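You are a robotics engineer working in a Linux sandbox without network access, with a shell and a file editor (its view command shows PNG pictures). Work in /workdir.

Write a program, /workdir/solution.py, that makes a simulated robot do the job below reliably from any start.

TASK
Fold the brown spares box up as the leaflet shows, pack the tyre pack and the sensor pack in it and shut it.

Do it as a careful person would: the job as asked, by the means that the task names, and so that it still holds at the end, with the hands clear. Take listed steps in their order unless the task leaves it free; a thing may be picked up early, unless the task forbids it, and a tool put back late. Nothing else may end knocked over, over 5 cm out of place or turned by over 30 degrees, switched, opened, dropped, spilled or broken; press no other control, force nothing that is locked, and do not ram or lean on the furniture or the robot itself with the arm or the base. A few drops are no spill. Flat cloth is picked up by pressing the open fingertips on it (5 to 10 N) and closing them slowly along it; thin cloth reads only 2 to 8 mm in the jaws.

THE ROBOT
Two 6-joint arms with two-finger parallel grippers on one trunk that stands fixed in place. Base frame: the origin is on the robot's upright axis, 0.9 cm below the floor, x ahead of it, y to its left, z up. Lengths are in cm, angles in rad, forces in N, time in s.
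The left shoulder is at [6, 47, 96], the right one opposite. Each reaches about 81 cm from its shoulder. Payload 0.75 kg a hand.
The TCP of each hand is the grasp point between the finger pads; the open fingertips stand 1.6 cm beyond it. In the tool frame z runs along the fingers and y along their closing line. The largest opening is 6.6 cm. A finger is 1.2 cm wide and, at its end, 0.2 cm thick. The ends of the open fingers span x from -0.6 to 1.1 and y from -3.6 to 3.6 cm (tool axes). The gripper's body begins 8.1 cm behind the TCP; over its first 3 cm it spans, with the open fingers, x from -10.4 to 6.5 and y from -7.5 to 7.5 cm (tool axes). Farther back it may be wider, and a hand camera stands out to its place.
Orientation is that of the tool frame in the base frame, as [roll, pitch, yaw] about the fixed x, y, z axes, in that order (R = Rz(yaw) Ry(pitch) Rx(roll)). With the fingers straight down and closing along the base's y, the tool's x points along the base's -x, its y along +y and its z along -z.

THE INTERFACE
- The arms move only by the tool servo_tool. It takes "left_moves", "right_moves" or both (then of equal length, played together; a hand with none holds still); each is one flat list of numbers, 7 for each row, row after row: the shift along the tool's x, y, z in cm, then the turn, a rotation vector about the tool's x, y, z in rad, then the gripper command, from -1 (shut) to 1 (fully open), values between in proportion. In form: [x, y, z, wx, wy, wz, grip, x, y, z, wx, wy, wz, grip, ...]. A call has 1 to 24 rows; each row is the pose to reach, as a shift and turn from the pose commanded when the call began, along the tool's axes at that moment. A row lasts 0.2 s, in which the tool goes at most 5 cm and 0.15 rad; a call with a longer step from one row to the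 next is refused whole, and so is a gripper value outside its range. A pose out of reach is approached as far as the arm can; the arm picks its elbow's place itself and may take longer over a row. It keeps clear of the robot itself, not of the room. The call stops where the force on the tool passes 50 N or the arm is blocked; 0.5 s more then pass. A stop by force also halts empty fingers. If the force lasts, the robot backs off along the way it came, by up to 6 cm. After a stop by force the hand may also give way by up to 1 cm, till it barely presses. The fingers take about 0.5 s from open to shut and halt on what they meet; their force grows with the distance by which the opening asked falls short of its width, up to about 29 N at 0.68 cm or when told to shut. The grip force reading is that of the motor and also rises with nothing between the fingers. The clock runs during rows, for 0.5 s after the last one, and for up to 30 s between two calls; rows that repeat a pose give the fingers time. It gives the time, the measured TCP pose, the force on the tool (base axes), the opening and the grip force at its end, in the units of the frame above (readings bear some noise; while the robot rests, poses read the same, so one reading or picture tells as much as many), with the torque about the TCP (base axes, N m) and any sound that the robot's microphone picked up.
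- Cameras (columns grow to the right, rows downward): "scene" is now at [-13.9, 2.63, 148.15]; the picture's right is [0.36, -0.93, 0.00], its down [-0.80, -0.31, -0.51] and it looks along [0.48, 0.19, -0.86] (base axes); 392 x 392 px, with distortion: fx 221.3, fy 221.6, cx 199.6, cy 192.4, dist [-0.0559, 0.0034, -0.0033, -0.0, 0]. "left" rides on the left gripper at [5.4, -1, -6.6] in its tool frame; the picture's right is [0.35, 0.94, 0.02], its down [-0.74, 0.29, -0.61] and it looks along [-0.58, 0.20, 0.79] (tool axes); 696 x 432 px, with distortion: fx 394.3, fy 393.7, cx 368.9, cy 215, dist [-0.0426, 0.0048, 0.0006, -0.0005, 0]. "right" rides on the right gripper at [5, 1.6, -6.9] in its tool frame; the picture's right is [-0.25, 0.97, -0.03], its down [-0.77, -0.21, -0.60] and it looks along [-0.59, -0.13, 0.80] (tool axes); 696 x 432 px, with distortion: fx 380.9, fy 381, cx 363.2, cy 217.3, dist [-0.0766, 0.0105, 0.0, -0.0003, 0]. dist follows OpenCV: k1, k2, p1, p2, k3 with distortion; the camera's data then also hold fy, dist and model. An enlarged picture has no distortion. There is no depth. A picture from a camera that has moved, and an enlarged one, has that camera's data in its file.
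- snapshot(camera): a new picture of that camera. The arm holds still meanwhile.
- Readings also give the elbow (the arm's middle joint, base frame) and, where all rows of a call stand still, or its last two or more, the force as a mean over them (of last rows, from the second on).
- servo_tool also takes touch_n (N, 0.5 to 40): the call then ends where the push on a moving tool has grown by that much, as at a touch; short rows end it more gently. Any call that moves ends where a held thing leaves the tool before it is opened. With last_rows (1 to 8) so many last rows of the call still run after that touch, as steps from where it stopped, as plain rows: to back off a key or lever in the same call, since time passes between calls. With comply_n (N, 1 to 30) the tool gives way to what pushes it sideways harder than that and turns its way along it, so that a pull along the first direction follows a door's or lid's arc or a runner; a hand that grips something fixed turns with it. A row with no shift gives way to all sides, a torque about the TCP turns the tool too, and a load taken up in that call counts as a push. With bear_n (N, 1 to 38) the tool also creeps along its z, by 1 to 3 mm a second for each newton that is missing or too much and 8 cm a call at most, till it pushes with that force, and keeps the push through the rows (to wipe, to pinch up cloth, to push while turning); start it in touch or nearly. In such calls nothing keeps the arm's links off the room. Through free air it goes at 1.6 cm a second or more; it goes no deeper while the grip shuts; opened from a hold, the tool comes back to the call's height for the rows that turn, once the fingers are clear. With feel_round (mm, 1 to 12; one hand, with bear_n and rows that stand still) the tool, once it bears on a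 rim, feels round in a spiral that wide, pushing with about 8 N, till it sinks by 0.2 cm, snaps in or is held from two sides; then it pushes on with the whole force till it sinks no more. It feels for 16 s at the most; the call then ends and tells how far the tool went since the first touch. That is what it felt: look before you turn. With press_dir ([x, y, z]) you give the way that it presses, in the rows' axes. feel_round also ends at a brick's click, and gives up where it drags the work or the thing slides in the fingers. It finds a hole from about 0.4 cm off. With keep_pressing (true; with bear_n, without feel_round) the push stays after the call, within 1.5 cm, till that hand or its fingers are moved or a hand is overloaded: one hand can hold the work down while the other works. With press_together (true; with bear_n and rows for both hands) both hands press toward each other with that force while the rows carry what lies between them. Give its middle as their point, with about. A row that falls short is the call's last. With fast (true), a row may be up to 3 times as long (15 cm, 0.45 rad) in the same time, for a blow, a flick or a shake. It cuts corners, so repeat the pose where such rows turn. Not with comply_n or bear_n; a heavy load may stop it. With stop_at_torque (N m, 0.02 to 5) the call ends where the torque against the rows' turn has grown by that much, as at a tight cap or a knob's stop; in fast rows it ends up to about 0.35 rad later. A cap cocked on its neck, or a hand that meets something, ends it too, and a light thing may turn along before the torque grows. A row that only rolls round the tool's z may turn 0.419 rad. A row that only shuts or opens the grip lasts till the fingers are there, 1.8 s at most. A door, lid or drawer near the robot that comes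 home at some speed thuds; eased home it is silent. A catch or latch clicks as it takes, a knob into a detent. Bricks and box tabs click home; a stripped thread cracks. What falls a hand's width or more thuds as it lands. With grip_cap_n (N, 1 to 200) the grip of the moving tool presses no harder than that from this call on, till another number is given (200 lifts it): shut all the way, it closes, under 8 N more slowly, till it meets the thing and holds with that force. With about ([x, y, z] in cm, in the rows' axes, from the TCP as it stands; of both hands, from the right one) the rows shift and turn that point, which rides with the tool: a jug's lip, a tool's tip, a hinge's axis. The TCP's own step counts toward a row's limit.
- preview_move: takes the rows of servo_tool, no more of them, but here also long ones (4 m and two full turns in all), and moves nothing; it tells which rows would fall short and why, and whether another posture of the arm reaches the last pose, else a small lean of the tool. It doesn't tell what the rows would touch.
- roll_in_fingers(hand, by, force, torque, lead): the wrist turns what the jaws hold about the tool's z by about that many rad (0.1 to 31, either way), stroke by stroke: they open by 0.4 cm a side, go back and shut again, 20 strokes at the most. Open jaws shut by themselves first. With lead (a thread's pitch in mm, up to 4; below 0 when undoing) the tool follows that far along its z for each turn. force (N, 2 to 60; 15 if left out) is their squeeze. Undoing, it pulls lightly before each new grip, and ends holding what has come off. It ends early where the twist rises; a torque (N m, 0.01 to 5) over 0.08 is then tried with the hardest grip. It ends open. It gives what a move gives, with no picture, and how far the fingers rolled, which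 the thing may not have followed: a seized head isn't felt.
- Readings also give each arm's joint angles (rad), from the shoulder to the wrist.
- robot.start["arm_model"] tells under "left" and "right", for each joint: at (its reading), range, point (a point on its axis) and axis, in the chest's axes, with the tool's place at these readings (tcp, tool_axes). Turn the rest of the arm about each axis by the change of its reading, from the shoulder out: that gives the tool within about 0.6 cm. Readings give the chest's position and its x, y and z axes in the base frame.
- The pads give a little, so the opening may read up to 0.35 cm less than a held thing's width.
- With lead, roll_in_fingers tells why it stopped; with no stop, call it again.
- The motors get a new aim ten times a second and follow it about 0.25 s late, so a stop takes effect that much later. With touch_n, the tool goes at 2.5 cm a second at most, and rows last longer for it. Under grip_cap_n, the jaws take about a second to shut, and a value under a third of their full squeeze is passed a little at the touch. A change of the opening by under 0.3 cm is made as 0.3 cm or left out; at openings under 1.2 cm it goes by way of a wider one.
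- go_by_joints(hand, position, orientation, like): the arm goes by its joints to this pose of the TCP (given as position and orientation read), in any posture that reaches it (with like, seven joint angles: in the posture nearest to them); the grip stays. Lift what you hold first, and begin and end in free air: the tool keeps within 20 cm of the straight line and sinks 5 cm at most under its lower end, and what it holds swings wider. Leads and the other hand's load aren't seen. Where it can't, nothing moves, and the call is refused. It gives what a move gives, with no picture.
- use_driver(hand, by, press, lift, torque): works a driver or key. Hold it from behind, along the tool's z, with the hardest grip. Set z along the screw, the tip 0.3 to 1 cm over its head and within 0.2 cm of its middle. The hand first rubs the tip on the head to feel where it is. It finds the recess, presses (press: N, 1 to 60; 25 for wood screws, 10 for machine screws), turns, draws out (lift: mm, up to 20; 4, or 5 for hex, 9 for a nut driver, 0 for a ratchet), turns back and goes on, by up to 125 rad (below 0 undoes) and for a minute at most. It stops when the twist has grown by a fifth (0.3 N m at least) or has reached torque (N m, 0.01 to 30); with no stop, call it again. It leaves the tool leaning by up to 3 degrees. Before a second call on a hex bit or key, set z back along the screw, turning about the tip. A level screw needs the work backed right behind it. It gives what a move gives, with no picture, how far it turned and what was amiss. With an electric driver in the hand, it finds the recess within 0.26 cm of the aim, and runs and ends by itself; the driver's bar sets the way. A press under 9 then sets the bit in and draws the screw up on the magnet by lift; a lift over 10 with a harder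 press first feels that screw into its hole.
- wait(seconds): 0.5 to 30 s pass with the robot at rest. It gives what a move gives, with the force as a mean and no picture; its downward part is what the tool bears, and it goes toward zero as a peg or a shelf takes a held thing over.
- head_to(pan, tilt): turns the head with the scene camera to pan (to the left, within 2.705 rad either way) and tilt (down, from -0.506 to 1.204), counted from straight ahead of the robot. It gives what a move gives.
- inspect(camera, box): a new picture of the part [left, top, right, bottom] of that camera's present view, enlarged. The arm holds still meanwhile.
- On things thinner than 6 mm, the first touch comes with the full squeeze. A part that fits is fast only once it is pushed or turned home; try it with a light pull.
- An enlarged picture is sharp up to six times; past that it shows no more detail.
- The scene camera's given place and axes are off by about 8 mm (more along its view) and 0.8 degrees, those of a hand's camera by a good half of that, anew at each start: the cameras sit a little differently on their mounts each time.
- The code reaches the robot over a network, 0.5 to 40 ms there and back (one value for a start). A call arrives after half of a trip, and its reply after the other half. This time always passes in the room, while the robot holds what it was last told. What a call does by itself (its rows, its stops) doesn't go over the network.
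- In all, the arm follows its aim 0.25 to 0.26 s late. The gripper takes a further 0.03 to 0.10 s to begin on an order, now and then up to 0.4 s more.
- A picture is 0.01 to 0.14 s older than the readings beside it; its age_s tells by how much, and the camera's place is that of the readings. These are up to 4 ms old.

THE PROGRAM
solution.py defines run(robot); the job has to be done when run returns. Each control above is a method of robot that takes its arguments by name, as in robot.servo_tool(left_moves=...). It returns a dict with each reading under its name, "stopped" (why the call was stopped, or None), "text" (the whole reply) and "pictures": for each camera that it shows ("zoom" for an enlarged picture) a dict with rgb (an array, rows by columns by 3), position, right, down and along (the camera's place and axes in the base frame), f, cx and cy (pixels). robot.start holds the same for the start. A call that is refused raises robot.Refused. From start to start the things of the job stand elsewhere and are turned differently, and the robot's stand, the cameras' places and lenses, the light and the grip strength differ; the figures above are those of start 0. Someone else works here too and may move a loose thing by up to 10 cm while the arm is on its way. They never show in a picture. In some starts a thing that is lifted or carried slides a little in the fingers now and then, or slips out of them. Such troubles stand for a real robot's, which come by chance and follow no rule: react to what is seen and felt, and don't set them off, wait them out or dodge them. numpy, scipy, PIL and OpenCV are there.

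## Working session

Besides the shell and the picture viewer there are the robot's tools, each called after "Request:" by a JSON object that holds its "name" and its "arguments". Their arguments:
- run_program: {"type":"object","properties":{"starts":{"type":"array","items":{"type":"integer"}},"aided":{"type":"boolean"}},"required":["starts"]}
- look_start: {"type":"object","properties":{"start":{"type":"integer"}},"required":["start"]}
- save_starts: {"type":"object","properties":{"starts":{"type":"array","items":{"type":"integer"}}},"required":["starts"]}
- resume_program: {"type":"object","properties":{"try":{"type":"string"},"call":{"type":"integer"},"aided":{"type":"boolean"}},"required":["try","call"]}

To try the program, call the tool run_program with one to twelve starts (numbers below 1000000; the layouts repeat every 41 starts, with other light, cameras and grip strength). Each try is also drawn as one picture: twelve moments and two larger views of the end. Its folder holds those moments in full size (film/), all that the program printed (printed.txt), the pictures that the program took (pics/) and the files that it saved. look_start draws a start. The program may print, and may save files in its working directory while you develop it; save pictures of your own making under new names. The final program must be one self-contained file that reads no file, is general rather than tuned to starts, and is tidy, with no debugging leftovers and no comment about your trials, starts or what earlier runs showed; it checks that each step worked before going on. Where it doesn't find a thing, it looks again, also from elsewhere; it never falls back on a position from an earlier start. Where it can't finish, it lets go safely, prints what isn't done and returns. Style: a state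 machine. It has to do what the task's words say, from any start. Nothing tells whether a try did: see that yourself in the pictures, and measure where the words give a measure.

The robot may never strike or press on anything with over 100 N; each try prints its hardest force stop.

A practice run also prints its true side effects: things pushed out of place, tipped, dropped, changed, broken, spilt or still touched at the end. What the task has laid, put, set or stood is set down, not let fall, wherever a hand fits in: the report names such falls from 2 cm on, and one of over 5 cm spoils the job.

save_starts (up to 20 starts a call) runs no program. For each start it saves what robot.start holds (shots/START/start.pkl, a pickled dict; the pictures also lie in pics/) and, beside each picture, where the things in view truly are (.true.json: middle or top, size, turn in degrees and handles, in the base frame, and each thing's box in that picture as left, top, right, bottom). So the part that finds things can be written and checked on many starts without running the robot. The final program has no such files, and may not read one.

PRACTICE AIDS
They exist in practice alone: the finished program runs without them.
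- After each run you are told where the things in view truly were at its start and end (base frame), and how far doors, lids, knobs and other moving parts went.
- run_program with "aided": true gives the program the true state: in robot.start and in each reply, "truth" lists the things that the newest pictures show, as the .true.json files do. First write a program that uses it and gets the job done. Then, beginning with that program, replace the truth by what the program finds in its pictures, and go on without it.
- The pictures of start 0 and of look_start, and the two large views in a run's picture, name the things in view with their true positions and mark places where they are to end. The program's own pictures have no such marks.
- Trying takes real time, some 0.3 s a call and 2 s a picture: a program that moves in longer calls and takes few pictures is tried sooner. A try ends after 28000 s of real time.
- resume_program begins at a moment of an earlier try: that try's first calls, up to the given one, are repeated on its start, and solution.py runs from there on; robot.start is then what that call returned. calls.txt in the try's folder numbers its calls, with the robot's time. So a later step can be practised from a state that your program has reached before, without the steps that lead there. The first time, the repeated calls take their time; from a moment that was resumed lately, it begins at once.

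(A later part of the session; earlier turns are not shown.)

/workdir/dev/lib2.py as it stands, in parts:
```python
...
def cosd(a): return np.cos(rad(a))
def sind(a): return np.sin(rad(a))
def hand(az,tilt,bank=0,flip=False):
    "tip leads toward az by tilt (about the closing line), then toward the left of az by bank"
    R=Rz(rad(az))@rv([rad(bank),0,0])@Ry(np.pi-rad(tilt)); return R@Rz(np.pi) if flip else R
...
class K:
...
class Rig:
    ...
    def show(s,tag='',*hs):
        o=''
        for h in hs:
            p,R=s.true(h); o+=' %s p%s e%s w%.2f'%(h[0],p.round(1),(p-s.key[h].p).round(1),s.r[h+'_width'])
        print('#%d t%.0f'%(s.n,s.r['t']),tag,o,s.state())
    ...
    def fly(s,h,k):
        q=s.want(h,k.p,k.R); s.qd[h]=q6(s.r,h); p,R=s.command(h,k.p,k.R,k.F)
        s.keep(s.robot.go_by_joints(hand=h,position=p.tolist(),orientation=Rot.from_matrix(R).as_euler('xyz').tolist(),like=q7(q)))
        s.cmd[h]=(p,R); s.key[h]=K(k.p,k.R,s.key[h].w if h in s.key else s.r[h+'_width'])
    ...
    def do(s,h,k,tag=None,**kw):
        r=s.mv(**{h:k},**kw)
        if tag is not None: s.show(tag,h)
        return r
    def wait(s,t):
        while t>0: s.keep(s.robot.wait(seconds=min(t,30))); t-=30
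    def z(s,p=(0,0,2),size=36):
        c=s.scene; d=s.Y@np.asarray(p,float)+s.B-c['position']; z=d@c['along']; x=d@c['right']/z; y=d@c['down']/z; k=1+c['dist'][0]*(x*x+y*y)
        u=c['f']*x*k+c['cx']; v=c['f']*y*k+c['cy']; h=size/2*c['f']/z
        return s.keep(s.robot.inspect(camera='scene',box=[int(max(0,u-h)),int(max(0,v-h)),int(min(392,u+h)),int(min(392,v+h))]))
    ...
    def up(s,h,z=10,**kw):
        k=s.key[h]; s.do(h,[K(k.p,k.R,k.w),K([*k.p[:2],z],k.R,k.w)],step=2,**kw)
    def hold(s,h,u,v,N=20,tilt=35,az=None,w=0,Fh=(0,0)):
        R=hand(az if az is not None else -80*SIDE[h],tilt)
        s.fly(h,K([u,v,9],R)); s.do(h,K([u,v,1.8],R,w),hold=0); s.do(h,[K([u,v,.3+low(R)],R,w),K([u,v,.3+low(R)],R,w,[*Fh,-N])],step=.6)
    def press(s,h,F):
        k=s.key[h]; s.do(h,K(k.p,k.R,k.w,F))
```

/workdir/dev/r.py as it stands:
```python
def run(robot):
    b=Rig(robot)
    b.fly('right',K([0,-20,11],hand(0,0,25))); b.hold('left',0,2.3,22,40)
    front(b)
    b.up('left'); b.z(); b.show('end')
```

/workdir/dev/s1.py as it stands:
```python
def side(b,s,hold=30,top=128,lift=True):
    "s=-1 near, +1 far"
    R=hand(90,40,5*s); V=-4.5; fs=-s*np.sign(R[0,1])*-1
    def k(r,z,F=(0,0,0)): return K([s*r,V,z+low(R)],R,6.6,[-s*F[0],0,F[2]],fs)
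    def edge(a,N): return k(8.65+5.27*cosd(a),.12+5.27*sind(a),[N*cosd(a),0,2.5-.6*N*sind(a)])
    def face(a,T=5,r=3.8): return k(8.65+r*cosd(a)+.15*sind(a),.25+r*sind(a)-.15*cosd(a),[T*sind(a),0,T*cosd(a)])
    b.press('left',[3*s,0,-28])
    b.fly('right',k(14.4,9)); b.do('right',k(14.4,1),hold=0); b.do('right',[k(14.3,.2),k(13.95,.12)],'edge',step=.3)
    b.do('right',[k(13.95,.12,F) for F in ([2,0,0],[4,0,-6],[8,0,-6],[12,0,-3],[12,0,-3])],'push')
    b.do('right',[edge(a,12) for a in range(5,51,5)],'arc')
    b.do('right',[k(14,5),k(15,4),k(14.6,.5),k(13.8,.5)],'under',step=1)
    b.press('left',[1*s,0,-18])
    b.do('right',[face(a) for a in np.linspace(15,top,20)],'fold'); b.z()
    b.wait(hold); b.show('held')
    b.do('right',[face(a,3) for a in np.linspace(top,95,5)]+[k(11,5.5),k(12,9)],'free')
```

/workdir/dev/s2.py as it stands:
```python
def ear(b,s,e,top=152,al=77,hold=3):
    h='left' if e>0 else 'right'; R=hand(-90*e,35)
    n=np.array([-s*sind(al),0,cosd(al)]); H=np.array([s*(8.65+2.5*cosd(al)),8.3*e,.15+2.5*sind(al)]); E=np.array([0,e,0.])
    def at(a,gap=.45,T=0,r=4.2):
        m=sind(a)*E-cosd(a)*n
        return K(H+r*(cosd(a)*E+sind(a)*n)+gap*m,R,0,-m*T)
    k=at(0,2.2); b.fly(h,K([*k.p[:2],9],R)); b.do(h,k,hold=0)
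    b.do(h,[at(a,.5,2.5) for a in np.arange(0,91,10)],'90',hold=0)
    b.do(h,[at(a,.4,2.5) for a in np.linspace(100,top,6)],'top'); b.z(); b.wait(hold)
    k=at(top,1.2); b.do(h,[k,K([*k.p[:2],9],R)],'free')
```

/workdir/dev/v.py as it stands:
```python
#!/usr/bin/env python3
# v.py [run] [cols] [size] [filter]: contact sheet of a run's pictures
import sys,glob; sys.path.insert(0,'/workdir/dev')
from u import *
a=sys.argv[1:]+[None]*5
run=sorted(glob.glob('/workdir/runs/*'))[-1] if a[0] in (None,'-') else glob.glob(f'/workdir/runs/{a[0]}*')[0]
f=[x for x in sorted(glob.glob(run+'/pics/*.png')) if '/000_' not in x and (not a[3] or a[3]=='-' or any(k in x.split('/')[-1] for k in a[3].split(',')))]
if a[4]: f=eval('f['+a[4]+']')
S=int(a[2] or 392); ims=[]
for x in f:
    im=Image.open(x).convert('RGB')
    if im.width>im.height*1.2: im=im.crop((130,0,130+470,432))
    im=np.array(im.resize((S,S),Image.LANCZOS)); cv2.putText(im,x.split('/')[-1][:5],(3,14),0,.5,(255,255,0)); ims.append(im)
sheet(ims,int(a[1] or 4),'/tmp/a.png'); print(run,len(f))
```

Request:
{"name": "resume_program", "arguments": {"try": "015_start18", "call": 72, "aided": true}}

```text
start 18: the program ran to its end; ended at 281 s after 30 calls; force stops 0; side effects: none; picture: runs/022_start18/film.png
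truly, at the start (base frame, cm): brown spares box middle [39.9, 3.4, 74.7], turned 6.0 degrees; tyre pack middle [34.4, -36.0, 75.5], turned -93.0 degrees; brown spares box inside top [39.8, 3.5, 74.9], turned 6.0 degrees; sensor pack middle [40.4, -24.4, 75.4], turned 104.0 degrees; brown spares box back wall middle [38.7, 14.6, 74.7], turned to -0.0 degrees (shut 90.0, open 0.0); brown spares box left side middle [28.6, 2.2, 74.7], turned to 0.0 degrees (shut 90.0, open 0.0); brown spares box left back ear middle [27.5, 13.4, 74.7], turned to 0.0 degrees (shut 90.0, open 0.0); brown spares box right side middle [51.1, 4.5, 74.7], turned to -0.0 degrees (shut 90.0, open 0.0); brown spares box front wall middle [41.0, -7.9, 74.7], turned to -0.0 degrees (shut 90.0, open 0.0); brown spares box left front ear middle [29.8, -9.0, 74.7], turned to -0.0 degrees (shut 90.0, open 0.0); brown spares box right back ear middle [49.9, 15.7, 74.7], turned to 0.0 degrees (shut 90.0, open 0.0); brown spares box lid middle [37.6, 25.4, 74.7], turned to 0.0 degrees (shut 90.0, open 0.0); brown spares box left lid wing middle [27.4, 24.7, 74.7], turned to 0.0 degrees (shut 90.0, open 0.0); brown spares box wall top middle [41.3, -10.9, 74.7], turned to -0.0 degrees (shut 90.0, open 0.0); brown spares box inner wall middle [41.6, -13.8, 74.7], turned to -0.0 degrees (shut 90.0, open 0.0); brown spares box right front ear middle [52.2, -6.7, 74.7], turned to -0.0 degrees (shut 90.0, open 0.0)
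truly, at the end (base frame, cm): brown spares box middle [40.1, 3.3, 74.7], turned 6.0 degrees; tyre pack middle [34.4, -36.0, 75.5], turned -93.0 degrees; brown spares box inside top [40.1, 3.4, 74.9], turned 6.0 degrees; sensor pack middle [40.4, -24.4, 75.4], turned 104.0 degrees; brown spares box right front ear middle [47.7, -4.5, 78.2], turned to 86.0 degrees (shut 90.0, open 0.0); brown spares box left front ear middle [34.0, -5.8, 78.3], turned to 89.7 degrees (shut 90.0, open 0.0); brown spares box front wall middle [41.2, -8.0, 74.7], turned to 0.0 degrees (shut 90.0, open 0.0); brown spares box left back ear middle [32.3, 10.9, 78.3], turned to 88.7 degrees (shut 90.0, open 0.0); brown spares box right back ear middle [45.9, 12.4, 78.2], turned to 86.8 degrees (shut 90.0, open 0.0); brown spares box inner wall middle [41.8, -13.1, 76.7], turned to 40.5 degrees (shut 90.0, open 0.0); brown spares box wall top middle [41.6, -11.0, 74.8], turned to 7.0 degrees (shut 90.0, open 0.0); brown spares box right side middle [49.6, 4.2, 77.2], turned to 71.2 degrees (shut 90.0, open 0.0); brown spares box left side middle [30.4, 2.3, 77.2], turned to 66.7 degrees (shut 90.0, open 0.0); brown spares box back wall middle [38.9, 14.5, 74.7], turned to -0.0 degrees (shut 90.0, open 0.0); brown spares box lid middle [37.8, 25.3, 74.7], turned to 0.0 degrees (shut 90.0, open 0.0); brown spares box left lid wing middle [27.6, 24.6, 74.7], turned to 0.0 degrees (shut 90.0, open 0.0)
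truly, parts that move: brown spares box back wall turns from 90 (shut) to 0 (open) degrees: -0 at the start, -0 to -0 on the way, -0 at the end; brown spares box left side turns from 90 (shut) to 0 (open) degrees: 0 at the start, 0 to 66.7 on the way, 66.7 at the end; brown spares box left back ear turns from 90 (shut) to 0 (open) degrees: 0 at the start, 0 to 88.7 on the way, 88.7 at the end; brown spares box right side turns from 90 (shut) to 0 (open) degrees: -0 at the start, -0 to 71.2 on the way, 71.2 at the end; brown spares box front wall turns from 90 (shut) to 0 (open) degrees: -0 at the start, -0 to 5.9 on the way, 0 at the end; brown spares box left front ear turns from 90 (shut) to 0 (open) degrees: -0 at the start, -0 to 89.8 on the way, 89.7 at the end; brown spares box right back ear turns from 90 (shut) to 0 (open) degrees: 0 at the start, 0 to 86.8 on the way, 86.8 at the end; brown spares box lid turns from 90 (shut) to 0 (open) degrees: 0 at the start, 0 to 0 on the way, 0 at the end
```

```bash
cd /workdir; dev/o; python3 dev/v.py - 4 392 zoom -8:
```

```text
#8 t254 table  r p[ -0.1 -17.    0.3] e[-0.1 -0.1 -0.2] w6.60 RS=71 LS=67 RFE=86 LFE=90 RBE=87 LBE=89 |box [0.  0.  0.1] 0 0
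#9 t256 push  r p[ -0.2 -16.4   0.4] e[-0.2  0.1 -0.2] w6.60 RS=71 LS=67 RFE=86 LFE=90 RBE=87 LBE=89 |box [0.  0.  0.1] 0 0
#10 t258 arc  r p[ -0.2 -15.5   4. ] e[-0.2  0.1  0. ] w6.60 RS=71 LS=67 RFE=86 LFE=90 RBE=87 LBE=89 FW=5 WT=15 IW=14 |box [0.  0.  0.1] 0 0
#11 t260 in  r p[ -0.2 -11.4   7.4] e[-0.2  0.9  1.3] w6.57 RS=71 LS=67 RFE=86 LFE=90 RBE=87 LBE=89 WT=20 IW=76 |box [0.  0.  0.1] 0 0
#12 t262 in2  r p[-1.  -7.2  9. ] e[-1.   1.3  0.4] w6.60 RS=71 LS=67 RFE=86 LFE=90 RBE=87 LBE=89 WT=7 IW=40 |box [0.  0.  0.1] 0 0
#13 t265 out  r p[  0.  -18.9   3.2] e[0.  0.1 0.2] w0.00 RS=71 LS=67 RFE=86 LFE=90 RBE=87 LBE=89 WT=6 IW=37 |box [0.  0.  0.1] 0 0
#14 t267 in  r p[  0.  -14.8   5.1] e[0.  0.3 0.3] w0.00 RS=71 LS=67 RFE=86 LFE=90 RBE=87 LBE=89 FW=6 WT=15 IW=68 |box [0.  0.  0.1] 0 0
#15 t268 curl  r p[ -0.9 -10.1   7.4] e[-0.9  1.   0.1] w0.00 RS=71 LS=67 RFE=86 LFE=90 RBE=87 LBE=89 WT=7 IW=41 |box [0.  0.  0.1] 0 0
#17 t270 over  r p[-0.5 -7.9  4.8] e[-0.5  0.1 -0.8] w4.22 RS=71 LS=67 RFE=86 LFE=90 RBE=87 LBE=89 WT=7 IW=41 |box [0.  0.  0.1] 0 0
#19 t271 level  r p[-0.9 -7.5  3.8] e[-0.9  0.2 -1.1] w4.22 RS=71 LS=67 RFE=86 LFE=90 RBE=87 LBE=89 WT=7 IW=41 |box [0.  0.  0.1] 0 0
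#21 t273 down  r p[-0.8 -7.4  2.8] e[-0.8  0.2 -1. ] w3.93 RS=71 LS=67 RFE=86 LFE=90 RBE=87 LBE=89 WT=7 IW=41 |box [0.  0.  0.1] 0 0
#23 t274 deep  r p[-0.2 -8.1  1.8] e[-0.2 -0.4 -0.6] w2.84 RS=71 LS=67 RFE=86 LFE=90 RBE=87 LBE=89 WT=7 IW=41 |box [0.  0.  0.1] 0 0
#25 t276 pinch  r p[-0.1 -8.2  1.6] e[-0.1  0.1 -0.2] w0.00 RS=71 LS=67 RFE=86 LFE=90 RBE=87 LBE=89 WT=7 IW=41 |box [0.  0.  0.1] 0 0
#27 t278 free  r p[-0.  -8.6  8.8] e[-0.  -0.3 -0.2] w3.99 RS=71 LS=67 RFE=86 LFE=90 RBE=87 LBE=89 WT=7 IW=41 |box [0.  0.  0.1] 0 0
#30 t280 end  RS=71 LS=67 RFE=86 LFE=90 RBE=87 LBE=89 WT=7 IW=40 |box [ 0.1 -0.   0.1] 0 0
/workdir/runs/022_start18 8
```

View /tmp/a.png

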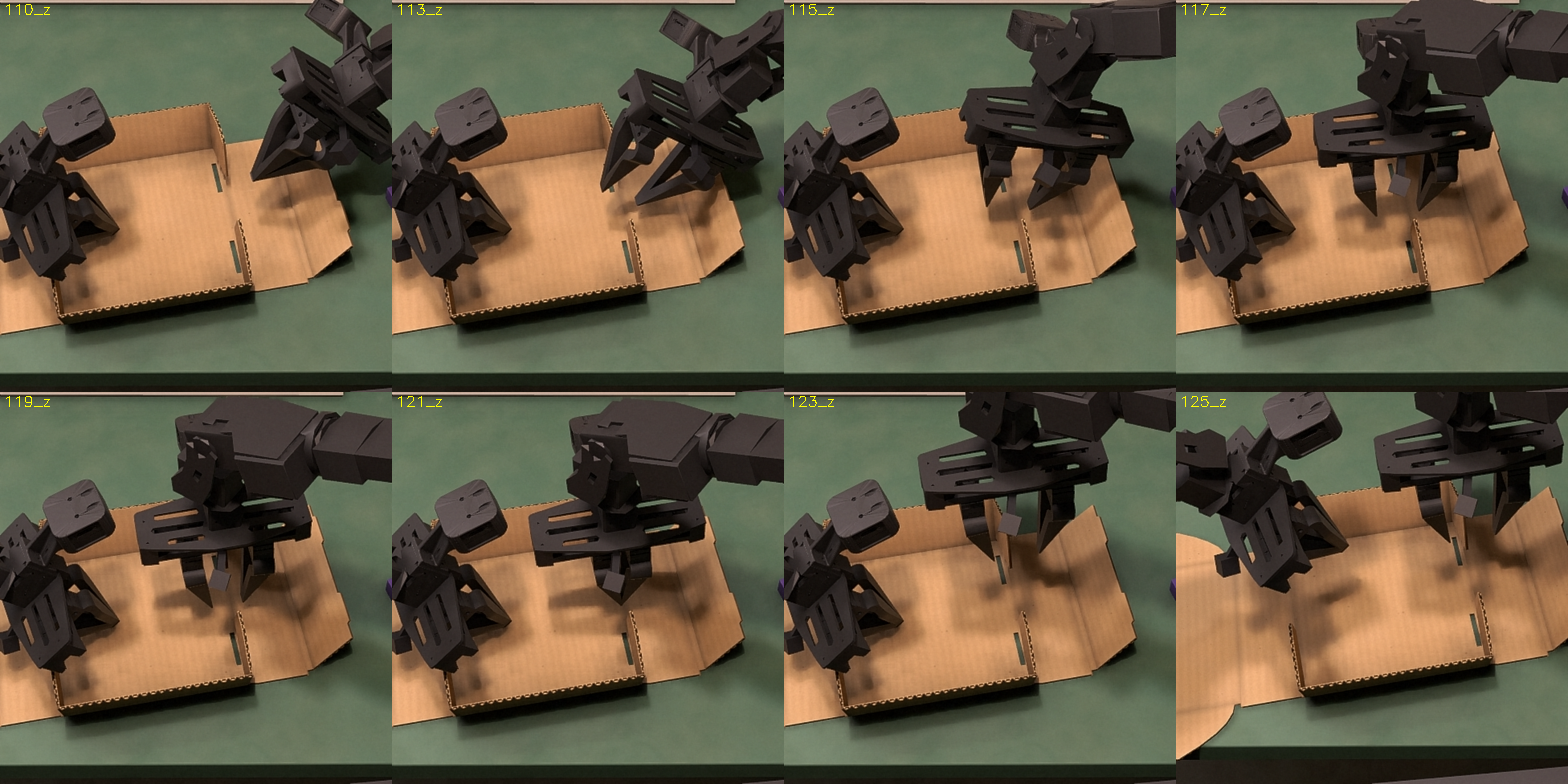

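```bash
cd /workdir/dev; cat > s3.py <<'E'
def dd(a): return np.array([0,-cosd(a),sind(a)])
def flap_point(a,t,rho,gap,t2=None):
    t2=t if t2 is None else t2
    return np.array([0,-8.65,.15])+5.32*dd(a)+.68*dd(a+t)+rho*dd(a+t+t2)+gap*dd(a+t+t2-90)
def kv(p,lean,w=0,F=(0,0,0),f=1):
    R=hand(0,0,lean); return K(p,R,w,F,f*np.sign(R[1,1]))
def front1(b):
    h='right'
    def tr(p,lean,F=(0,0,0),w=6.6): return kv(p,lean,w,F,-1)
    L=8
    b.fly(h,tr([0,-20.3,9],L)); b.do(h,tr([0,-20.3,1.2],L),hold=0); b.do(h,[tr([0,-20.2,.1],L),tr([0,-20.2,.1],L,[0,0,-4])],'table',step=.3)
    b.do(h,[tr([0,-19.7,.1],L,F) for F in ([0,3,-4],[0,6,-4],[0,9,-3],[0,9,-2])],'push')
    b.do(h,[tr(flap_point(2,.4*t,5.02,0,.6*t),L,(9-t/15)*-dd(t)+[0,0,2]) for t in np.arange(4,61,7)],'arc')
    b.do(h,[tr([0,-15.9,4.4],L),tr([0,-15.1,2.4],L),tr([0,-15.1,2.4],L,w=0)],'grip',hold=5,step=1); b.z((0,-6,3))
    def g(a,T=3): return kv(flap_point(a,(85-a)/2,2,0),5,0,T*dd(a+90),0)
    b.do(h,[g(a) for a in np.linspace(5,50,6)],'50')
    b.do(h,[g(a) for a in np.linspace(58,92,5)],'92'); b.z((0,-6,3)); b.wait(8)
    b.do(h,[g(a,0) for a in np.linspace(85,60,4)],'back')
    k=b.key[h]; b.do(h,[K(k.p,k.R,3),K(k.p+[0,-1,6],k.R,3)],'free'); b.z((0,-6,3))
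def front2(b):
    h='right'
    def two(a,t,rho=3.3,F=(0,0,0),r=4):
        Q=flap_point(a,t,rho,.25); T=np.array([0,-8.65,.15])+r*dd(a)+.25*dd(a-90); d=Q-T
        return kv(T,np.degrees(np.arctan2(d[2],d[1])),np.linalg.norm(d),F,-1)
    b.fly(h,kv([0,-17,11],55)); b.do(h,[kv([0,-16,7],58),kv(flap_point(52,20,2.5,.3),58,1),kv(flap_point(55,35,3,.3),58,3.5,[0,2,0])],'in')
    b.do(h,[two(62,42,3,[0,4,0])],'two'); b.z((0,-6,3))
    b.do(h,[two(72,48,3.3,[0,4,-1])],'over'); b.z((0,-6,3))
    b.do(h,[two(80,55,3.3,[0,4,-3])],'level'); b.z((0,-6,3))
    b.do(h,[two(86,66,3.3,[0,3,-4],3.6)],'down'); b.z((0,-6,3))
    b.do(h,[kv([0,-8.9,2.4],0,2.8,[0,2,-3],-1)],'deep'); b.z((0,-6,3))
    b.do(h,[kv([0,-8.9,1.8],0,1.8,[0,1,0],-1),kv([0,-8.3,1.8],0,0,f=0)],'pinch',hold=5); b.z((0,-6,3))
    R=hand(0,0,0)
    b.do(h,[K([0,-8.3,1.8],R,4),K([0,-8.3,1.8],R,4),K([0,-8.3,9],R,4)],'free'); b.z((0,-6,3))
E
sed -i 's/    front(b)/    front1(b); front2(b)/' r.py
./mk s3.py r.py
```

```text
(no output)
```

Request:
{"name": "resume_program", "arguments": {"try": "015_start18", "call": 72, "aided": true}}

```text
start 18: the program ran to its end; ended at 296 s after 37 calls; force stops 0; side effects: none; picture: runs/023_start18/film.png
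truly, at the start (base frame, cm): brown spares box middle [39.9, 3.4, 74.7], turned 6.0 degrees; tyre pack middle [34.4, -36.0, 75.5], turned -93.0 degrees; brown spares box inside top [39.8, 3.5, 74.9], turned 6.0 degrees; sensor pack middle [40.4, -24.4, 75.4], turned 104.0 degrees; brown spares box back wall middle [38.7, 14.6, 74.7], turned to -0.0 degrees (shut 90.0, open 0.0); brown spares box left side middle [28.6, 2.2, 74.7], turned to 0.0 degrees (shut 90.0, open 0.0); brown spares box left back ear middle [27.5, 13.4, 74.7], turned to 0.0 degrees (shut 90.0, open 0.0); brown spares box right side middle [51.1, 4.5, 74.7], turned to -0.0 degrees (shut 90.0, open 0.0); brown spares box front wall middle [41.0, -7.9, 74.7], turned to -0.0 degrees (shut 90.0, open 0.0); brown spares box left front ear middle [29.8, -9.0, 74.7], turned to -0.0 degrees (shut 90.0, open 0.0); brown spares box right back ear middle [49.9, 15.7, 74.7], turned to 0.0 degrees (shut 90.0, open 0.0); brown spares box lid middle [37.6, 25.4, 74.7], turned to 0.0 degrees (shut 90.0, open 0.0); brown spares box left lid wing middle [27.4, 24.7, 74.7], turned to 0.0 degrees (shut 90.0, open 0.0); brown spares box wall top middle [41.3, -10.9, 74.7], turned to -0.0 degrees (shut 90.0, open 0.0); brown spares box inner wall middle [41.6, -13.8, 74.7], turned to -0.0 degrees (shut 90.0, open 0.0); brown spares box right front ear middle [52.2, -6.7, 74.7], turned to -0.0 degrees (shut 90.0, open 0.0)
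truly, at the end (base frame, cm): brown spares box middle [40.7, 4.0, 74.7], turned 9.0 degrees; tyre pack middle [34.4, -36.0, 75.5], turned -93.0 degrees; brown spares box inside top [40.7, 4.1, 74.9], turned 9.0 degrees; sensor pack middle [40.4, -24.4, 75.4], turned 104.0 degrees; brown spares box left front ear middle [35.1, -5.4, 78.3], turned to 89.7 degrees (shut 90.0, open 0.0); brown spares box right front ear middle [48.7, -3.4, 78.2], turned to 85.9 degrees (shut 90.0, open 0.0); brown spares box front wall middle [42.5, -7.2, 74.7], turned to 0.0 degrees (shut 90.0, open 0.0); brown spares box left back ear middle [32.5, 11.2, 78.3], turned to 88.5 degrees (shut 90.0, open 0.0); brown spares box wall top middle [43.0, -10.2, 74.8], turned to 16.2 degrees (shut 90.0, open 0.0); brown spares box right back ear middle [46.0, 13.4, 78.2], turned to 86.6 degrees (shut 90.0, open 0.0); brown spares box inner wall middle [43.4, -12.9, 75.7], turned to 0.8 degrees (shut 90.0, open 0.0); brown spares box left side middle [31.1, 2.4, 77.2], turned to 66.7 degrees (shut 90.0, open 0.0); brown spares box right side middle [50.1, 5.5, 77.2], turned to 71.2 degrees (shut 90.0, open 0.0); brown spares box back wall middle [38.9, 15.2, 74.7], turned to -0.0 degrees (shut 90.0, open 0.0); brown spares box lid middle [37.2, 25.8, 74.7], turned to 0.0 degrees (shut 90.0, open 0.0); brown spares box left lid wing middle [27.0, 24.5, 74.7], turned to 0.0 degrees (shut 90.0, open 0.0)
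truly, parts that move: brown spares box back wall turns from 90 (shut) to 0 (open) degrees: -0 at the start, -0 to -0 on the way, -0 at the end; brown spares box left side turns from 90 (shut) to 0 (open) degrees: 0 at the start, 0 to 66.7 on the way, 66.7 at the end; brown spares box left back ear turns from 90 (shut) to 0 (open) degrees: 0 at the start, 0 to 88.7 on the way, 88.5 at the end; brown spares box right side turns from 90 (shut) to 0 (open) degrees: -0 at the start, -0 to 71.2 on the way, 71.2 at the end; brown spares box front wall turns from 90 (shut) to 0 (open) degrees: -0 at the start, -0 to 7.3 on the way, 0 at the end; brown spares box left front ear turns from 90 (shut) to 0 (open) degrees: -0 at the start, -0 to 89.8 on the way, 89.7 at the end; brown spares box right back ear turns from 90 (shut) to 0 (open) degrees: 0 at the start, 0 to 86.8 on the way, 86.6 at the end; brown spares box lid turns from 90 (shut) to 0 (open) degrees: 0 at the start, 0 to 0 on the way, 0 at the end
```

```bash
cd /workdir; dev/o; python3 dev/v.py - 4 330 zoom -11:
```

```text
#8 t254 table  r p[ -0.  -17.    0.4] e[-0.  -0.1 -0.2] w6.57 RS=71 LS=67 RFE=86 LFE=90 RBE=87 LBE=89 |box [0.  0.  0.1] 0 0
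#9 t256 push  r p[ -0.2 -16.4   0.4] e[-0.2  0.  -0.2] w6.60 RS=71 LS=67 RFE=86 LFE=90 RBE=87 LBE=89 |box [0.  0.  0.1] 0 0
#10 t258 arc  r p[ -0.1 -14.8   5. ] e[-0.1 -1.2 -0.6] w6.60 RS=71 LS=67 RFE=86 LFE=90 RBE=87 LBE=89 FW=7 WT=22 IW=15 |box [0.  0.  0.1] 0 0
#11 t262 grip  r p[  1.8 -18.4   2.3] e[ 1.8 -3.3 -0.1] w0.20 RS=71 LS=67 RFE=86 LFE=90 RBE=87 LBE=88 WT=21 IW=3 |box [0.8 0.6 0.1] 3 0
#13 t264 50  r p[ -0.2 -11.6   7.3] e[-0.2  0.9  0.5] w0.00 RS=71 LS=67 RFE=86 LFE=90 RBE=87 LBE=88 WT=16 IW=1 |box [0.8 0.6 0.1] 3 0
#14 t266 92  r p[-0.5 -7.7  8.6] e[-0.5  1.   0.5] w0.00 RS=71 LS=67 RFE=86 LFE=90 RBE=87 LBE=88 WT=16 IW=1 |box [0.8 0.6 0.1] 3 0
#17 t276 back  r p[ -0.1 -11.6   7.3] e[-0.1  0.1 -0.1] w0.00 RS=71 LS=67 RFE=86 LFE=90 RBE=87 LBE=88 WT=16 IW=1 |box [0.8 0.6 0.1] 3 0
#18 t278 free  r p[ -0.1 -12.6  13.3] e[-0.1  0.1 -0.1] w3.00 RS=71 LS=67 RFE=86 LFE=90 RBE=87 LBE=88 WT=16 IW=1 |box [0.8 0.6 0.1] 3 0
#21 t282 in  r p[ -0.3 -10.6   6.6] e[-0.3  0.6  0.3] w3.53 RS=71 LS=67 RFE=86 LFE=90 RBE=87 LBE=88 WT=16 IW=1 |box [0.8 0.6 0.1] 3 0
#22 t283 two  r p[-0.8 -8.7  5.8] e[-0.8  1.   0.4] w4.42 RS=71 LS=67 RFE=86 LFE=90 RBE=87 LBE=88 WT=16 IW=1 |box [0.8 0.6 0.1] 3 0
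#24 t285 over  r p[-0.9 -7.4  5.3] e[-0.9  1.  -0. ] w4.42 RS=71 LS=67 RFE=86 LFE=90 RBE=87 LBE=88 WT=16 IW=1 |box [0.8 0.6 0.1] 3 0
#26 t286 level  r p[-1.  -6.7  4.6] e[-1.   1.  -0.2] w4.12 RS=71 LS=67 RFE=86 LFE=90 RBE=87 LBE=88 WT=16 IW=1 |box [0.8 0.6 0.1] 3 0
#28 t288 down  r p[-0.8 -6.7  3.5] e[-0.8  0.7 -0.3] w3.50 RS=71 LS=67 RFE=86 LFE=90 RBE=87 LBE=88 WT=16 IW=1 |box [0.8 0.6 0.1] 3 0
#30 t289 deep  r p[-0.5 -6.9  2.2] e[-0.5  0.6 -0.2] w2.81 RS=71 LS=67 RFE=86 LFE=90 RBE=87 LBE=88 WT=16 IW=1 |box [0.8 0.6 0.1] 3 0
#32 t291 pinch  r p[ 0.1 -8.6  1.6] e[ 0.1 -0.3 -0.2] w0.00 RS=71 LS=67 RFE=86 LFE=90 RBE=87 LBE=88 WT=16 IW=1 |box [0.8 0.6 0.1] 3 0
#34 t293 free  r p[ 0.1 -8.5  8.8] e[ 0.1 -0.2 -0.2] w3.99 RS=71 LS=67 RFE=86 LFE=90 RBE=87 LBE=88 WT=16 IW=1 |box [0.8 0.6 0.1] 3 0
#37 t296 end  RS=71 LS=67 RFE=86 LFE=90 RBE=87 LBE=88 WT=16 IW=1 |box [0.8 0.6 0.1] 3 0
/workdir/runs/023_start18 11
```

View /tmp/a.png

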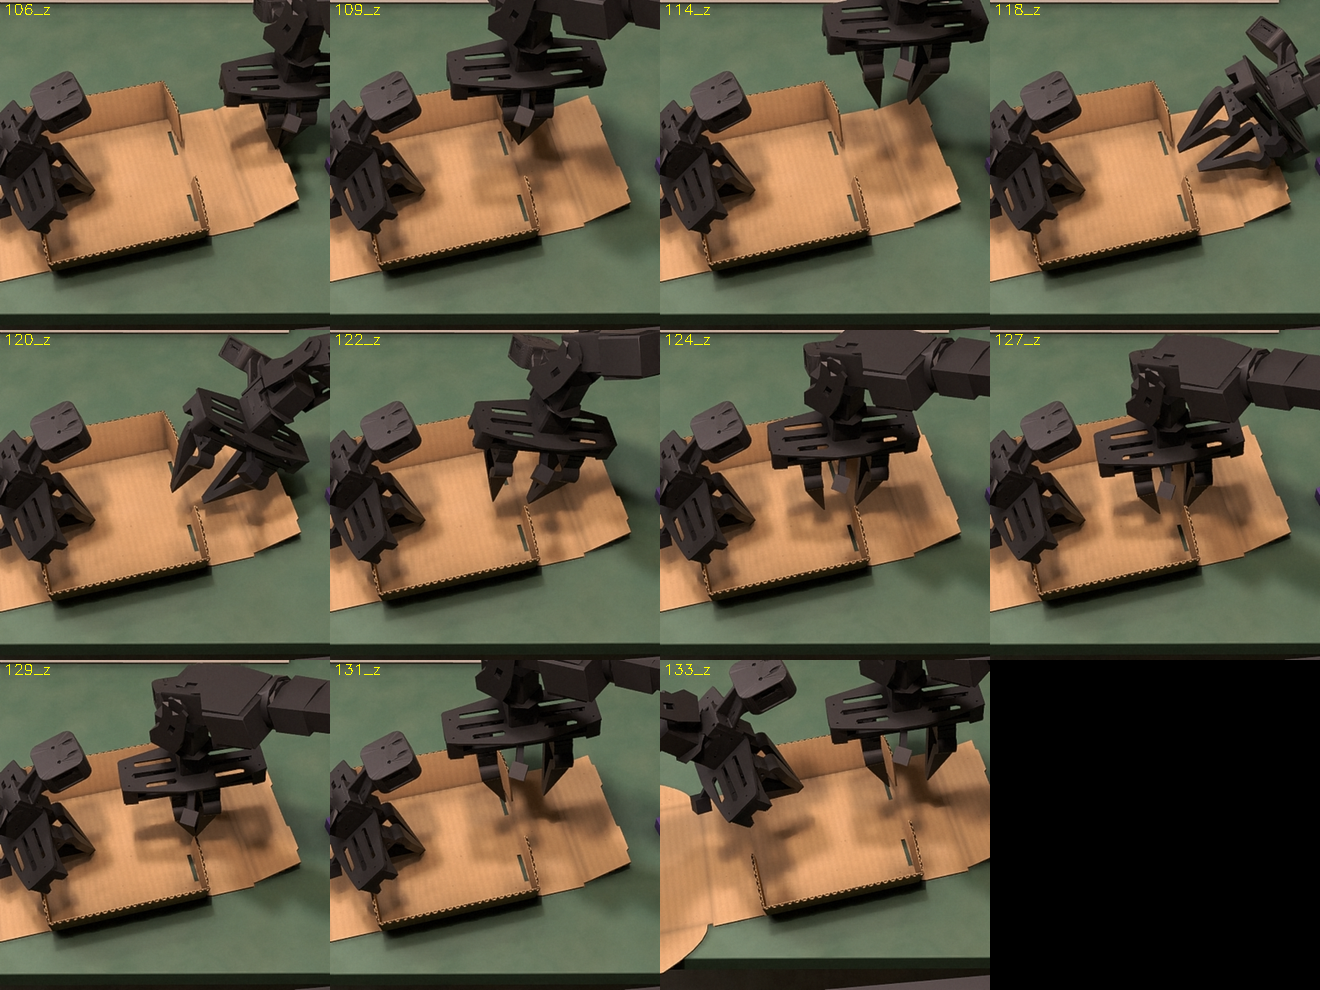

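```bash
cd /workdir/dev; cat > s3.py <<'E'
def dd(a): return np.array([0,-cosd(a),sind(a)])
FH=np.array([0,-8.65,.15])
def flap_point(a,t,rho,gap,t2=None):
    t2=t if t2 is None else t2
    return FH+5.32*dd(a)+.68*dd(a+t)+rho*dd(a+t+t2)+gap*dd(a+t+t2-90)
def kv(p,lean,w=0,F=(0,0,0),f=1):
    R=hand(0,0,lean); return K(p,R,w,F,f*np.sign(R[1,1]))
def front1(b):
    h='right'
    def tr(p,lean,F=(0,0,0),w=6.6): return kv(p,lean,w,F,-1)
    L=8
    b.fly(h,tr([0,-20.3,9],L)); b.do(h,tr([0,-20.3,1.2],L),hold=0); b.do(h,[tr([0,-20.2,.1],L),tr([0,-20.2,.1],L,[0,0,-4])],'table',step=.3)
    b.do(h,[tr([0,-19.7,.1],L,F) for F in ([0,3,-4],[0,6,-4],[0,9,-3],[0,9,-2])],'push')
    b.do(h,[tr(flap_point(2,.4*t,5.02,0,.6*t),L,9*-dd(.8*t)+[0,0,2]) for t in np.arange(4,71,6)],'arc'); b.wait(2)
    b.do(h,[tr([0,-17.5,6.5],L),tr([0,-21,7.5],L),kv([0,-22,6],58)],'off')
def front2(b):
    h='right'
    def two(a,t,rho=3.3,F=(0,0,0),r=4):
        Q=flap_point(a,t,rho,.25); T=FH+r*dd(a)+.25*dd(a-90); d=Q-T
        return kv(T,np.degrees(np.arctan2(d[2],d[1])),np.linalg.norm(d),F,-1)
    b.do(h,[kv([0,-21.5,1],58),kv([0,-16.5,1],58)],'under')
    b.do(h,[kv(FH+7.5*dd(a),58,0,2*dd(a+90)) for a in np.arange(10,51,8)],'50')
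    b.do(h,[kv(FH+7.5*dd(a),58,0,2*dd(a+90)) for a in np.arange(58,95,8)],'90'); b.z((0,-6,3))
    b.do(h,[two(88,25,2.6,[0,3,0])],'two'); b.z((0,-6,3))
    b.do(h,[two(89,42,3.2,[0,3,-1])],'over'); b.z((0,-6,3))
    b.do(h,[two(90,55,3.3,[0,3,-3])],'level'); b.z((0,-6,3))
    b.do(h,[two(90,66,3.3,[0,2,-3],3.4)],'down'); b.z((0,-6,3))
    b.do(h,[kv([0,-8.9,2.2],0,2.6,[0,1,-2],-1)],'deep'); b.z((0,-6,3))
    b.do(h,[kv([0,-8.9,1.8],0,1.8,[0,1,0],-1),kv([0,-8.3,1.8],0,0,f=0)],'pinch',hold=5); b.z((0,-6,3))
    R=hand(0,0,0)
    b.do(h,[K([0,-8.3,1.8],R,4),K([0,-8.3,1.8],R,4),K([0,-8.3,9],R,4)],'free'); b.z((0,-6,3))
E
./mk s3.py r.py
```

```text
(no output)
```

Request:
{"name": "resume_program", "arguments": {"try": "015_start18", "call": 72, "aided": true}}

```text
start 18: the program ran to its end; ended at 285 s after 32 calls; force stops 0; side effects: spares box inner is still touched; picture: runs/024_start18/film.png
truly, at the start (base frame, cm): brown spares box middle [39.9, 3.4, 74.7], turned 6.0 degrees; tyre pack middle [34.4, -36.0, 75.5], turned -93.0 degrees; brown spares box inside top [39.8, 3.5, 74.9], turned 6.0 degrees; sensor pack middle [40.4, -24.4, 75.4], turned 104.0 degrees; brown spares box back wall middle [38.7, 14.6, 74.7], turned to -0.0 degrees (shut 90.0, open 0.0); brown spares box left side middle [28.6, 2.2, 74.7], turned to 0.0 degrees (shut 90.0, open 0.0); brown spares box left back ear middle [27.5, 13.4, 74.7], turned to 0.0 degrees (shut 90.0, open 0.0); brown spares box right side middle [51.1, 4.5, 74.7], turned to -0.0 degrees (shut 90.0, open 0.0); brown spares box front wall middle [41.0, -7.9, 74.7], turned to -0.0 degrees (shut 90.0, open 0.0); brown spares box left front ear middle [29.8, -9.0, 74.7], turned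 to -0.0 degrees (shut 90.0, open 0.0); brown spares box right back ear middle [49.9, 15.7, 74.7], turned to 0.0 degrees (shut 90.0, open 0.0); brown spares box lid middle [37.6, 25.4, 74.7], turned to 0.0 degrees (shut 90.0, open 0.0); brown spares box left lid wing middle [27.4, 24.7, 74.7], turned to 0.0 degrees (shut 90.0, open 0.0); brown spares box wall top middle [41.3, -10.9, 74.7], turned to -0.0 degrees (shut 90.0, open 0.0); brown spares box inner wall middle [41.6, -13.8, 74.7], turned to -0.0 degrees (shut 90.0, open 0.0); brown spares box right front ear middle [52.2, -6.7, 74.7], turned to -0.0 degrees (shut 90.0, open 0.0)
truly, at the end (base frame, cm): brown spares box middle [40.0, 3.3, 74.7], turned 6.0 degrees; tyre pack middle [34.4, -36.0, 75.5], turned -93.0 degrees; brown spares box inside top [40.0, 3.5, 74.9], turned 6.0 degrees; sensor pack middle [38.5, -20.7, 75.4], turned 114.0 degrees; brown spares box inner wall middle [40.9, -5.4, 80.3], turned to 10.8 degrees (shut 90.0, open 0.0); brown spares box wall top middle [41.2, -8.1, 79.2], turned to 93.8 degrees (shut 90.0, open 0.0); brown spares box front wall middle [41.1, -6.9, 76.9], turned to 54.2 degrees (shut 90.0, open 0.0); brown spares box right front ear middle [47.1, -4.0, 77.8], turned to 95.8 degrees (shut 90.0, open 0.0); brown spares box left front ear middle [34.3, -5.0, 78.0], turned to 103.6 degrees (shut 90.0, open 0.0); brown spares box left back ear middle [32.7, 11.0, 78.0], turned to 88.7 degrees (shut 90.0, open 0.0); brown spares box right back ear middle [45.4, 12.4, 77.8], turned to 86.8 degrees (shut 90.0, open 0.0); brown spares box right side middle [49.1, 4.2, 77.3], turned to 80.0 degrees (shut 90.0, open 0.0); brown spares box left side middle [30.8, 2.4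, 77.3], turned to 75.3 degrees (shut 90.0, open 0.0); brown spares box back wall middle [38.9, 14.6, 74.7], turned to 0.0 degrees (shut 90.0, open 0.0); brown spares box lid middle [37.8, 25.3, 74.7], turned to -0.0 degrees (shut 90.0, open 0.0); brown spares box left lid wing middle [27.5, 24.6, 74.7], turned to 0.0 degrees (shut 90.0, open 0.0)
truly, parts that move: brown spares box back wall turns from 90 (shut) to 0 (open) degrees: -0 at the start, -0 to -0 on the way, 0 at the end; brown spares box left side turns from 90 (shut) to 0 (open) degrees: 0 at the start, 0 to 77.3 on the way, 75.3 at the end; brown spares box left back ear turns from 90 (shut) to 0 (open) degrees: 0 at the start, 0 to 88.7 on the way, 88.7 at the end; brown spares box right side turns from 90 (shut) to 0 (open) degrees: -0 at the start, -0 to 80.4 on the way, 80 at the end; brown spares box front wall turns from 90 (shut) to 0 (open) degrees: -0 at the start, -0 to 77.6 on the way, 54.2 at the end; brown spares box left front ear turns from 90 (shut) to 0 (open) degrees: -0 at the start, -0 to 125.2 on the way, 103.6 at the end; brown spares box right back ear turns from 90 (shut) to 0 (open) degrees: 0 at the start, 0 to 86.8 on the way, 86.8 at the end; brown spares box lid turns from 90 (shut) to 0 (open) degrees: 0 at the start, 0 to 0 on the way, -0 at the end
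```

```bash
cd /workdir; dev/o; python3 dev/v.py - 4 330 zoom -8:
```

```text
#8 t254 table  r p[ -0.1 -17.    0.4] e[-0.1 -0.1 -0.2] w6.60 RS=71 LS=67 RFE=86 LFE=90 RBE=87 LBE=89 |box [0.  0.  0.1] 0 0
#9 t256 push  r p[ -0.2 -16.4   0.5] e[-0.2  0.  -0.1] w6.60 RS=71 LS=67 RFE=86 LFE=90 RBE=87 LBE=89 |box [0.  0.  0.1] 0 0
#10 t259 arc  r p[ -0.2 -12.8   5.9] e[-0.2  0.1  0. ] w6.60 RS=71 LS=67 RFE=86 LFE=90 RBE=87 LBE=89 WT=55 IW=15 |box [0.  0.  0.1] 0 0
#12 t265 off  r p[ -0.1 -22.    6.2] e[-0.1 -0.   0.2] w0.00 RS=71 LS=67 RFE=86 LFE=90 RBE=87 LBE=89 WT=27 IW=2 |box [0.  0.  0.1] 0 0
#13 t268 under  r p[  1.2 -18.    1.5] e[ 1.2 -1.5  0.5] w0.00 RS=71 LS=67 RFE=86 LFE=90 RBE=87 LBE=89 WT=29 IW=4 |box [0.  0.  0.1] 0 0
#14 t270 50  r p[  0.1 -13.5   6.1] e[ 0.1 -0.   0.3] w0.00 RS=71 LS=67 RFE=86 LFE=90 RBE=87 LBE=89 FW=37 WT=40 IW=6 |box [0.  0.  0.1] 0 0
#15 t271 90  r p[ 0.1 -8.5  8. ] e[0.1 0.2 0.3] w0.00 RS=71 LS=67 RFE=86 LFE=90 RBE=87 LBE=89 FW=75 WT=42 IW=7 |box [0.  0.  0.1] 0 0
#17 t272 two  r p[ 0.1 -6.4  8.4] e[0.1 1.5 2.4] w4.26 RS=73 LS=69 RFE=106 LFE=110 RBE=87 LBE=89 FW=72 WT=77 IW=13 |box [0.  0.  0.1] 0 0
#19 t274 over  r p[ 0.  -5.3  7.7] e[0.  1.7 2.3] w4.49 RS=74 LS=70 RFE=110 LFE=114 RBE=87 LBE=89 FW=74 WT=78 IW=12 |box [0.  0.  0.1] 0 0
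#21 t276 level  r p[ 0.  -5.   6.7] e[0.  1.9 2.2] w4.12 RS=75 LS=71 RFE=113 LFE=118 RBE=87 LBE=89 FW=75 WT=79 IW=12 |box [0.  0.  0.1] 0 0
#23 t277 down  r p[-0.  -5.   6.3] e[-0.   2.1  2.7] w3.46 RS=76 LS=73 RFE=117 LFE=122 RBE=87 LBE=89 FW=78 WT=80 IW=11 |box [0.  0.  0.1] 0 0
#25 t278 deep  r p[ 0.1 -5.5  6.1] e[0.1 2.1 3.9] w2.61 RS=78 LS=76 RFE=119 LFE=125 RBE=87 LBE=89 FW=77 WT=83 IW=10 |box [0.  0.  0.1] 0 0
#27 t280 pinch  r p[ 0.  -5.7  6. ] e[0.  2.6 4.2] w2.21 RS=80 LS=77 RFE=116 LFE=124 RBE=87 LBE=89 FW=72 WT=90 IW=8 |box [0.  0.  0.1] 0 0
  MSG ["right hand out of reach, approached as far as the arm can: row 1 (row 1: the arm can't take that pose from this posture; short by 0.0 cm and 0.07 rad)"]
#29 t283 free  r p[-0.  -5.7  6.4] e[-0.   2.6 -2.6] w3.96 RS=80 LS=75 RFE=95 LFE=103 RBE=87 LBE=89 FW=54 WT=94 IW=11 |box [0.  0.  0.1] 0 0
#32 t285 end  RS=80 LS=75 RFE=96 LFE=104 RBE=87 LBE=89 FW=54 WT=94 IW=11 |box [0.  0.  0.1] 0 0
/workdir/runs/024_start18 8
```

View /tmp/a.png

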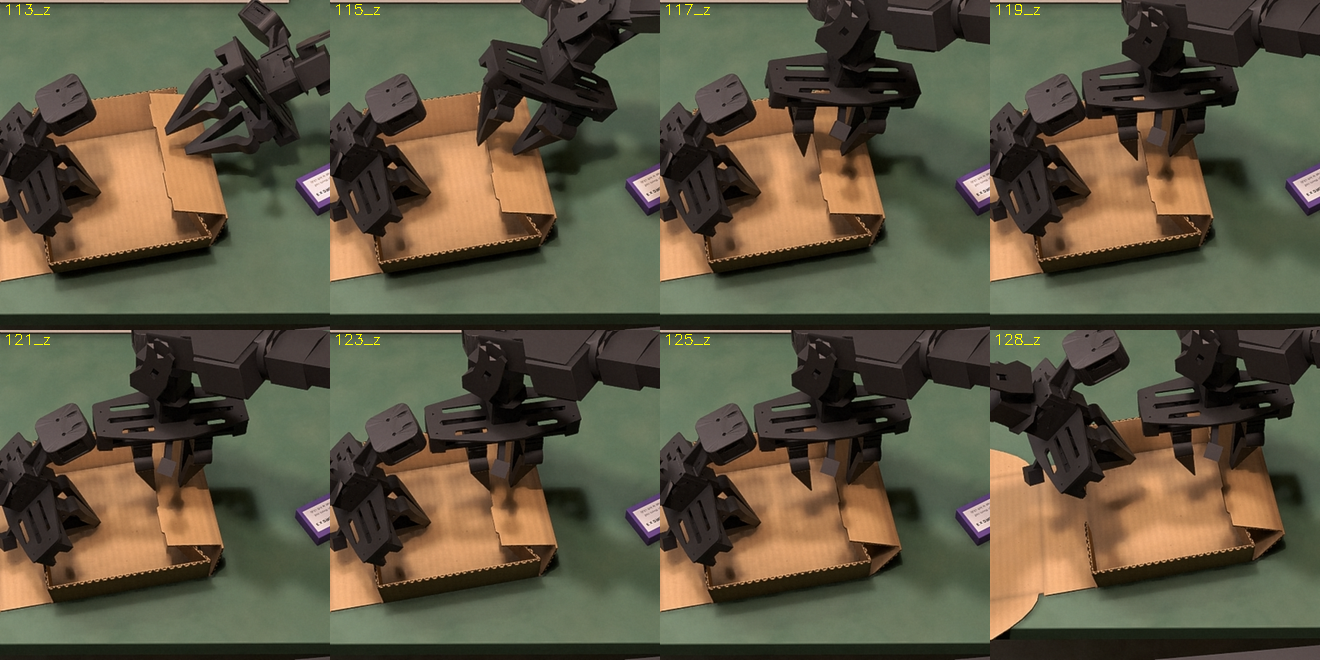

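```bash
cd /workdir/dev; python3 - <<'E'
s=open('s1.py').read()
s=s.replace("b.press('left',[3*s,0,-28])","b.press('left',[2*s,0,-23])").replace("hand(90,40,5*s)","hand(90,33,5*s)")
s=s.replace("b.do('right',[face(a) for a in np.linspace(15,top,20)],'fold'); b.z()","b.do('right',[face(a,3.5+3*(a>130)) for a in np.linspace(15,top,20)],'fold')")
open('s1.py','w').write(s)
s=open('s2.py').read()
s=s.replace("al=77","al=86").replace("k=at(0,2.2)","k=at(-22,1.5)").replace("np.arange(0,91,10)","np.arange(-10,91,10)").replace("; b.z(); b.wait(hold)","; b.wait(hold)").replace("top=152","top=148")
open('s2.py','w').write(s)
s=open('s3.py').read()
a=s.index("    b.do(h,[kv([0,-21.5,1],58)"); e=s.index("    b.do(h,[two(89,42")
s=s[:a]+'''    b.do(h,[kv([0,-21.5,1.2],42),kv([0,-17,1.4],42)],'under')
    b.do(h,[kv(FH+r*dd(a),l,0,2*dd(a+90)) for a,r,l in ((18,7.8,44),(28,7.3,48),(38,6.9,52),(48,6.6,55))],'48')
    b.do(h,[kv(FH+6.4*dd(a),55,0,2*dd(a+90)) for a in np.arange(56,89,8)],'88'); b.z((0,-6,3))
    b.do(h,[kv([0,-7.6,6.6],55,3.0,[0,2,0])],'two'); b.z((0,-6,3))
'''+s[e:]
s=s.replace("kv([0,-22,6],58)","kv([0,-22,6],42)")
open('s3.py','w').write(s)
E
cat > r.py <<'E'
def run(robot):
    b=Rig(robot)
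    b.hold('left',0,3,20,32)
    side(b,-1,12,142); side(b,1,12,142)
    b.up('left'); b.z(); b.show('sides')
    b.fly('left',K([0,14,12],hand(-90,35)))
    b.hold('right',0,-3,15,30)
    ear(b,-1,1); ear(b,1,1)
    b.up('right'); b.fly('right',K([0,-14,12],hand(90,35)))
    b.hold('left',0,2.3,15,38)
    ear(b,-1,-1); ear(b,1,-1)
    b.up('left'); b.z(); b.show('ears')
    b.fly('right',K([0,-20,11],hand(0,0,25))); b.hold('left',0,2.3,22,40)
    front1(b); front2(b)
    b.up('left'); b.z(); b.show('end')
E
./mk s1.py s2.py s3.py r.py
```

```text
(no output)
```

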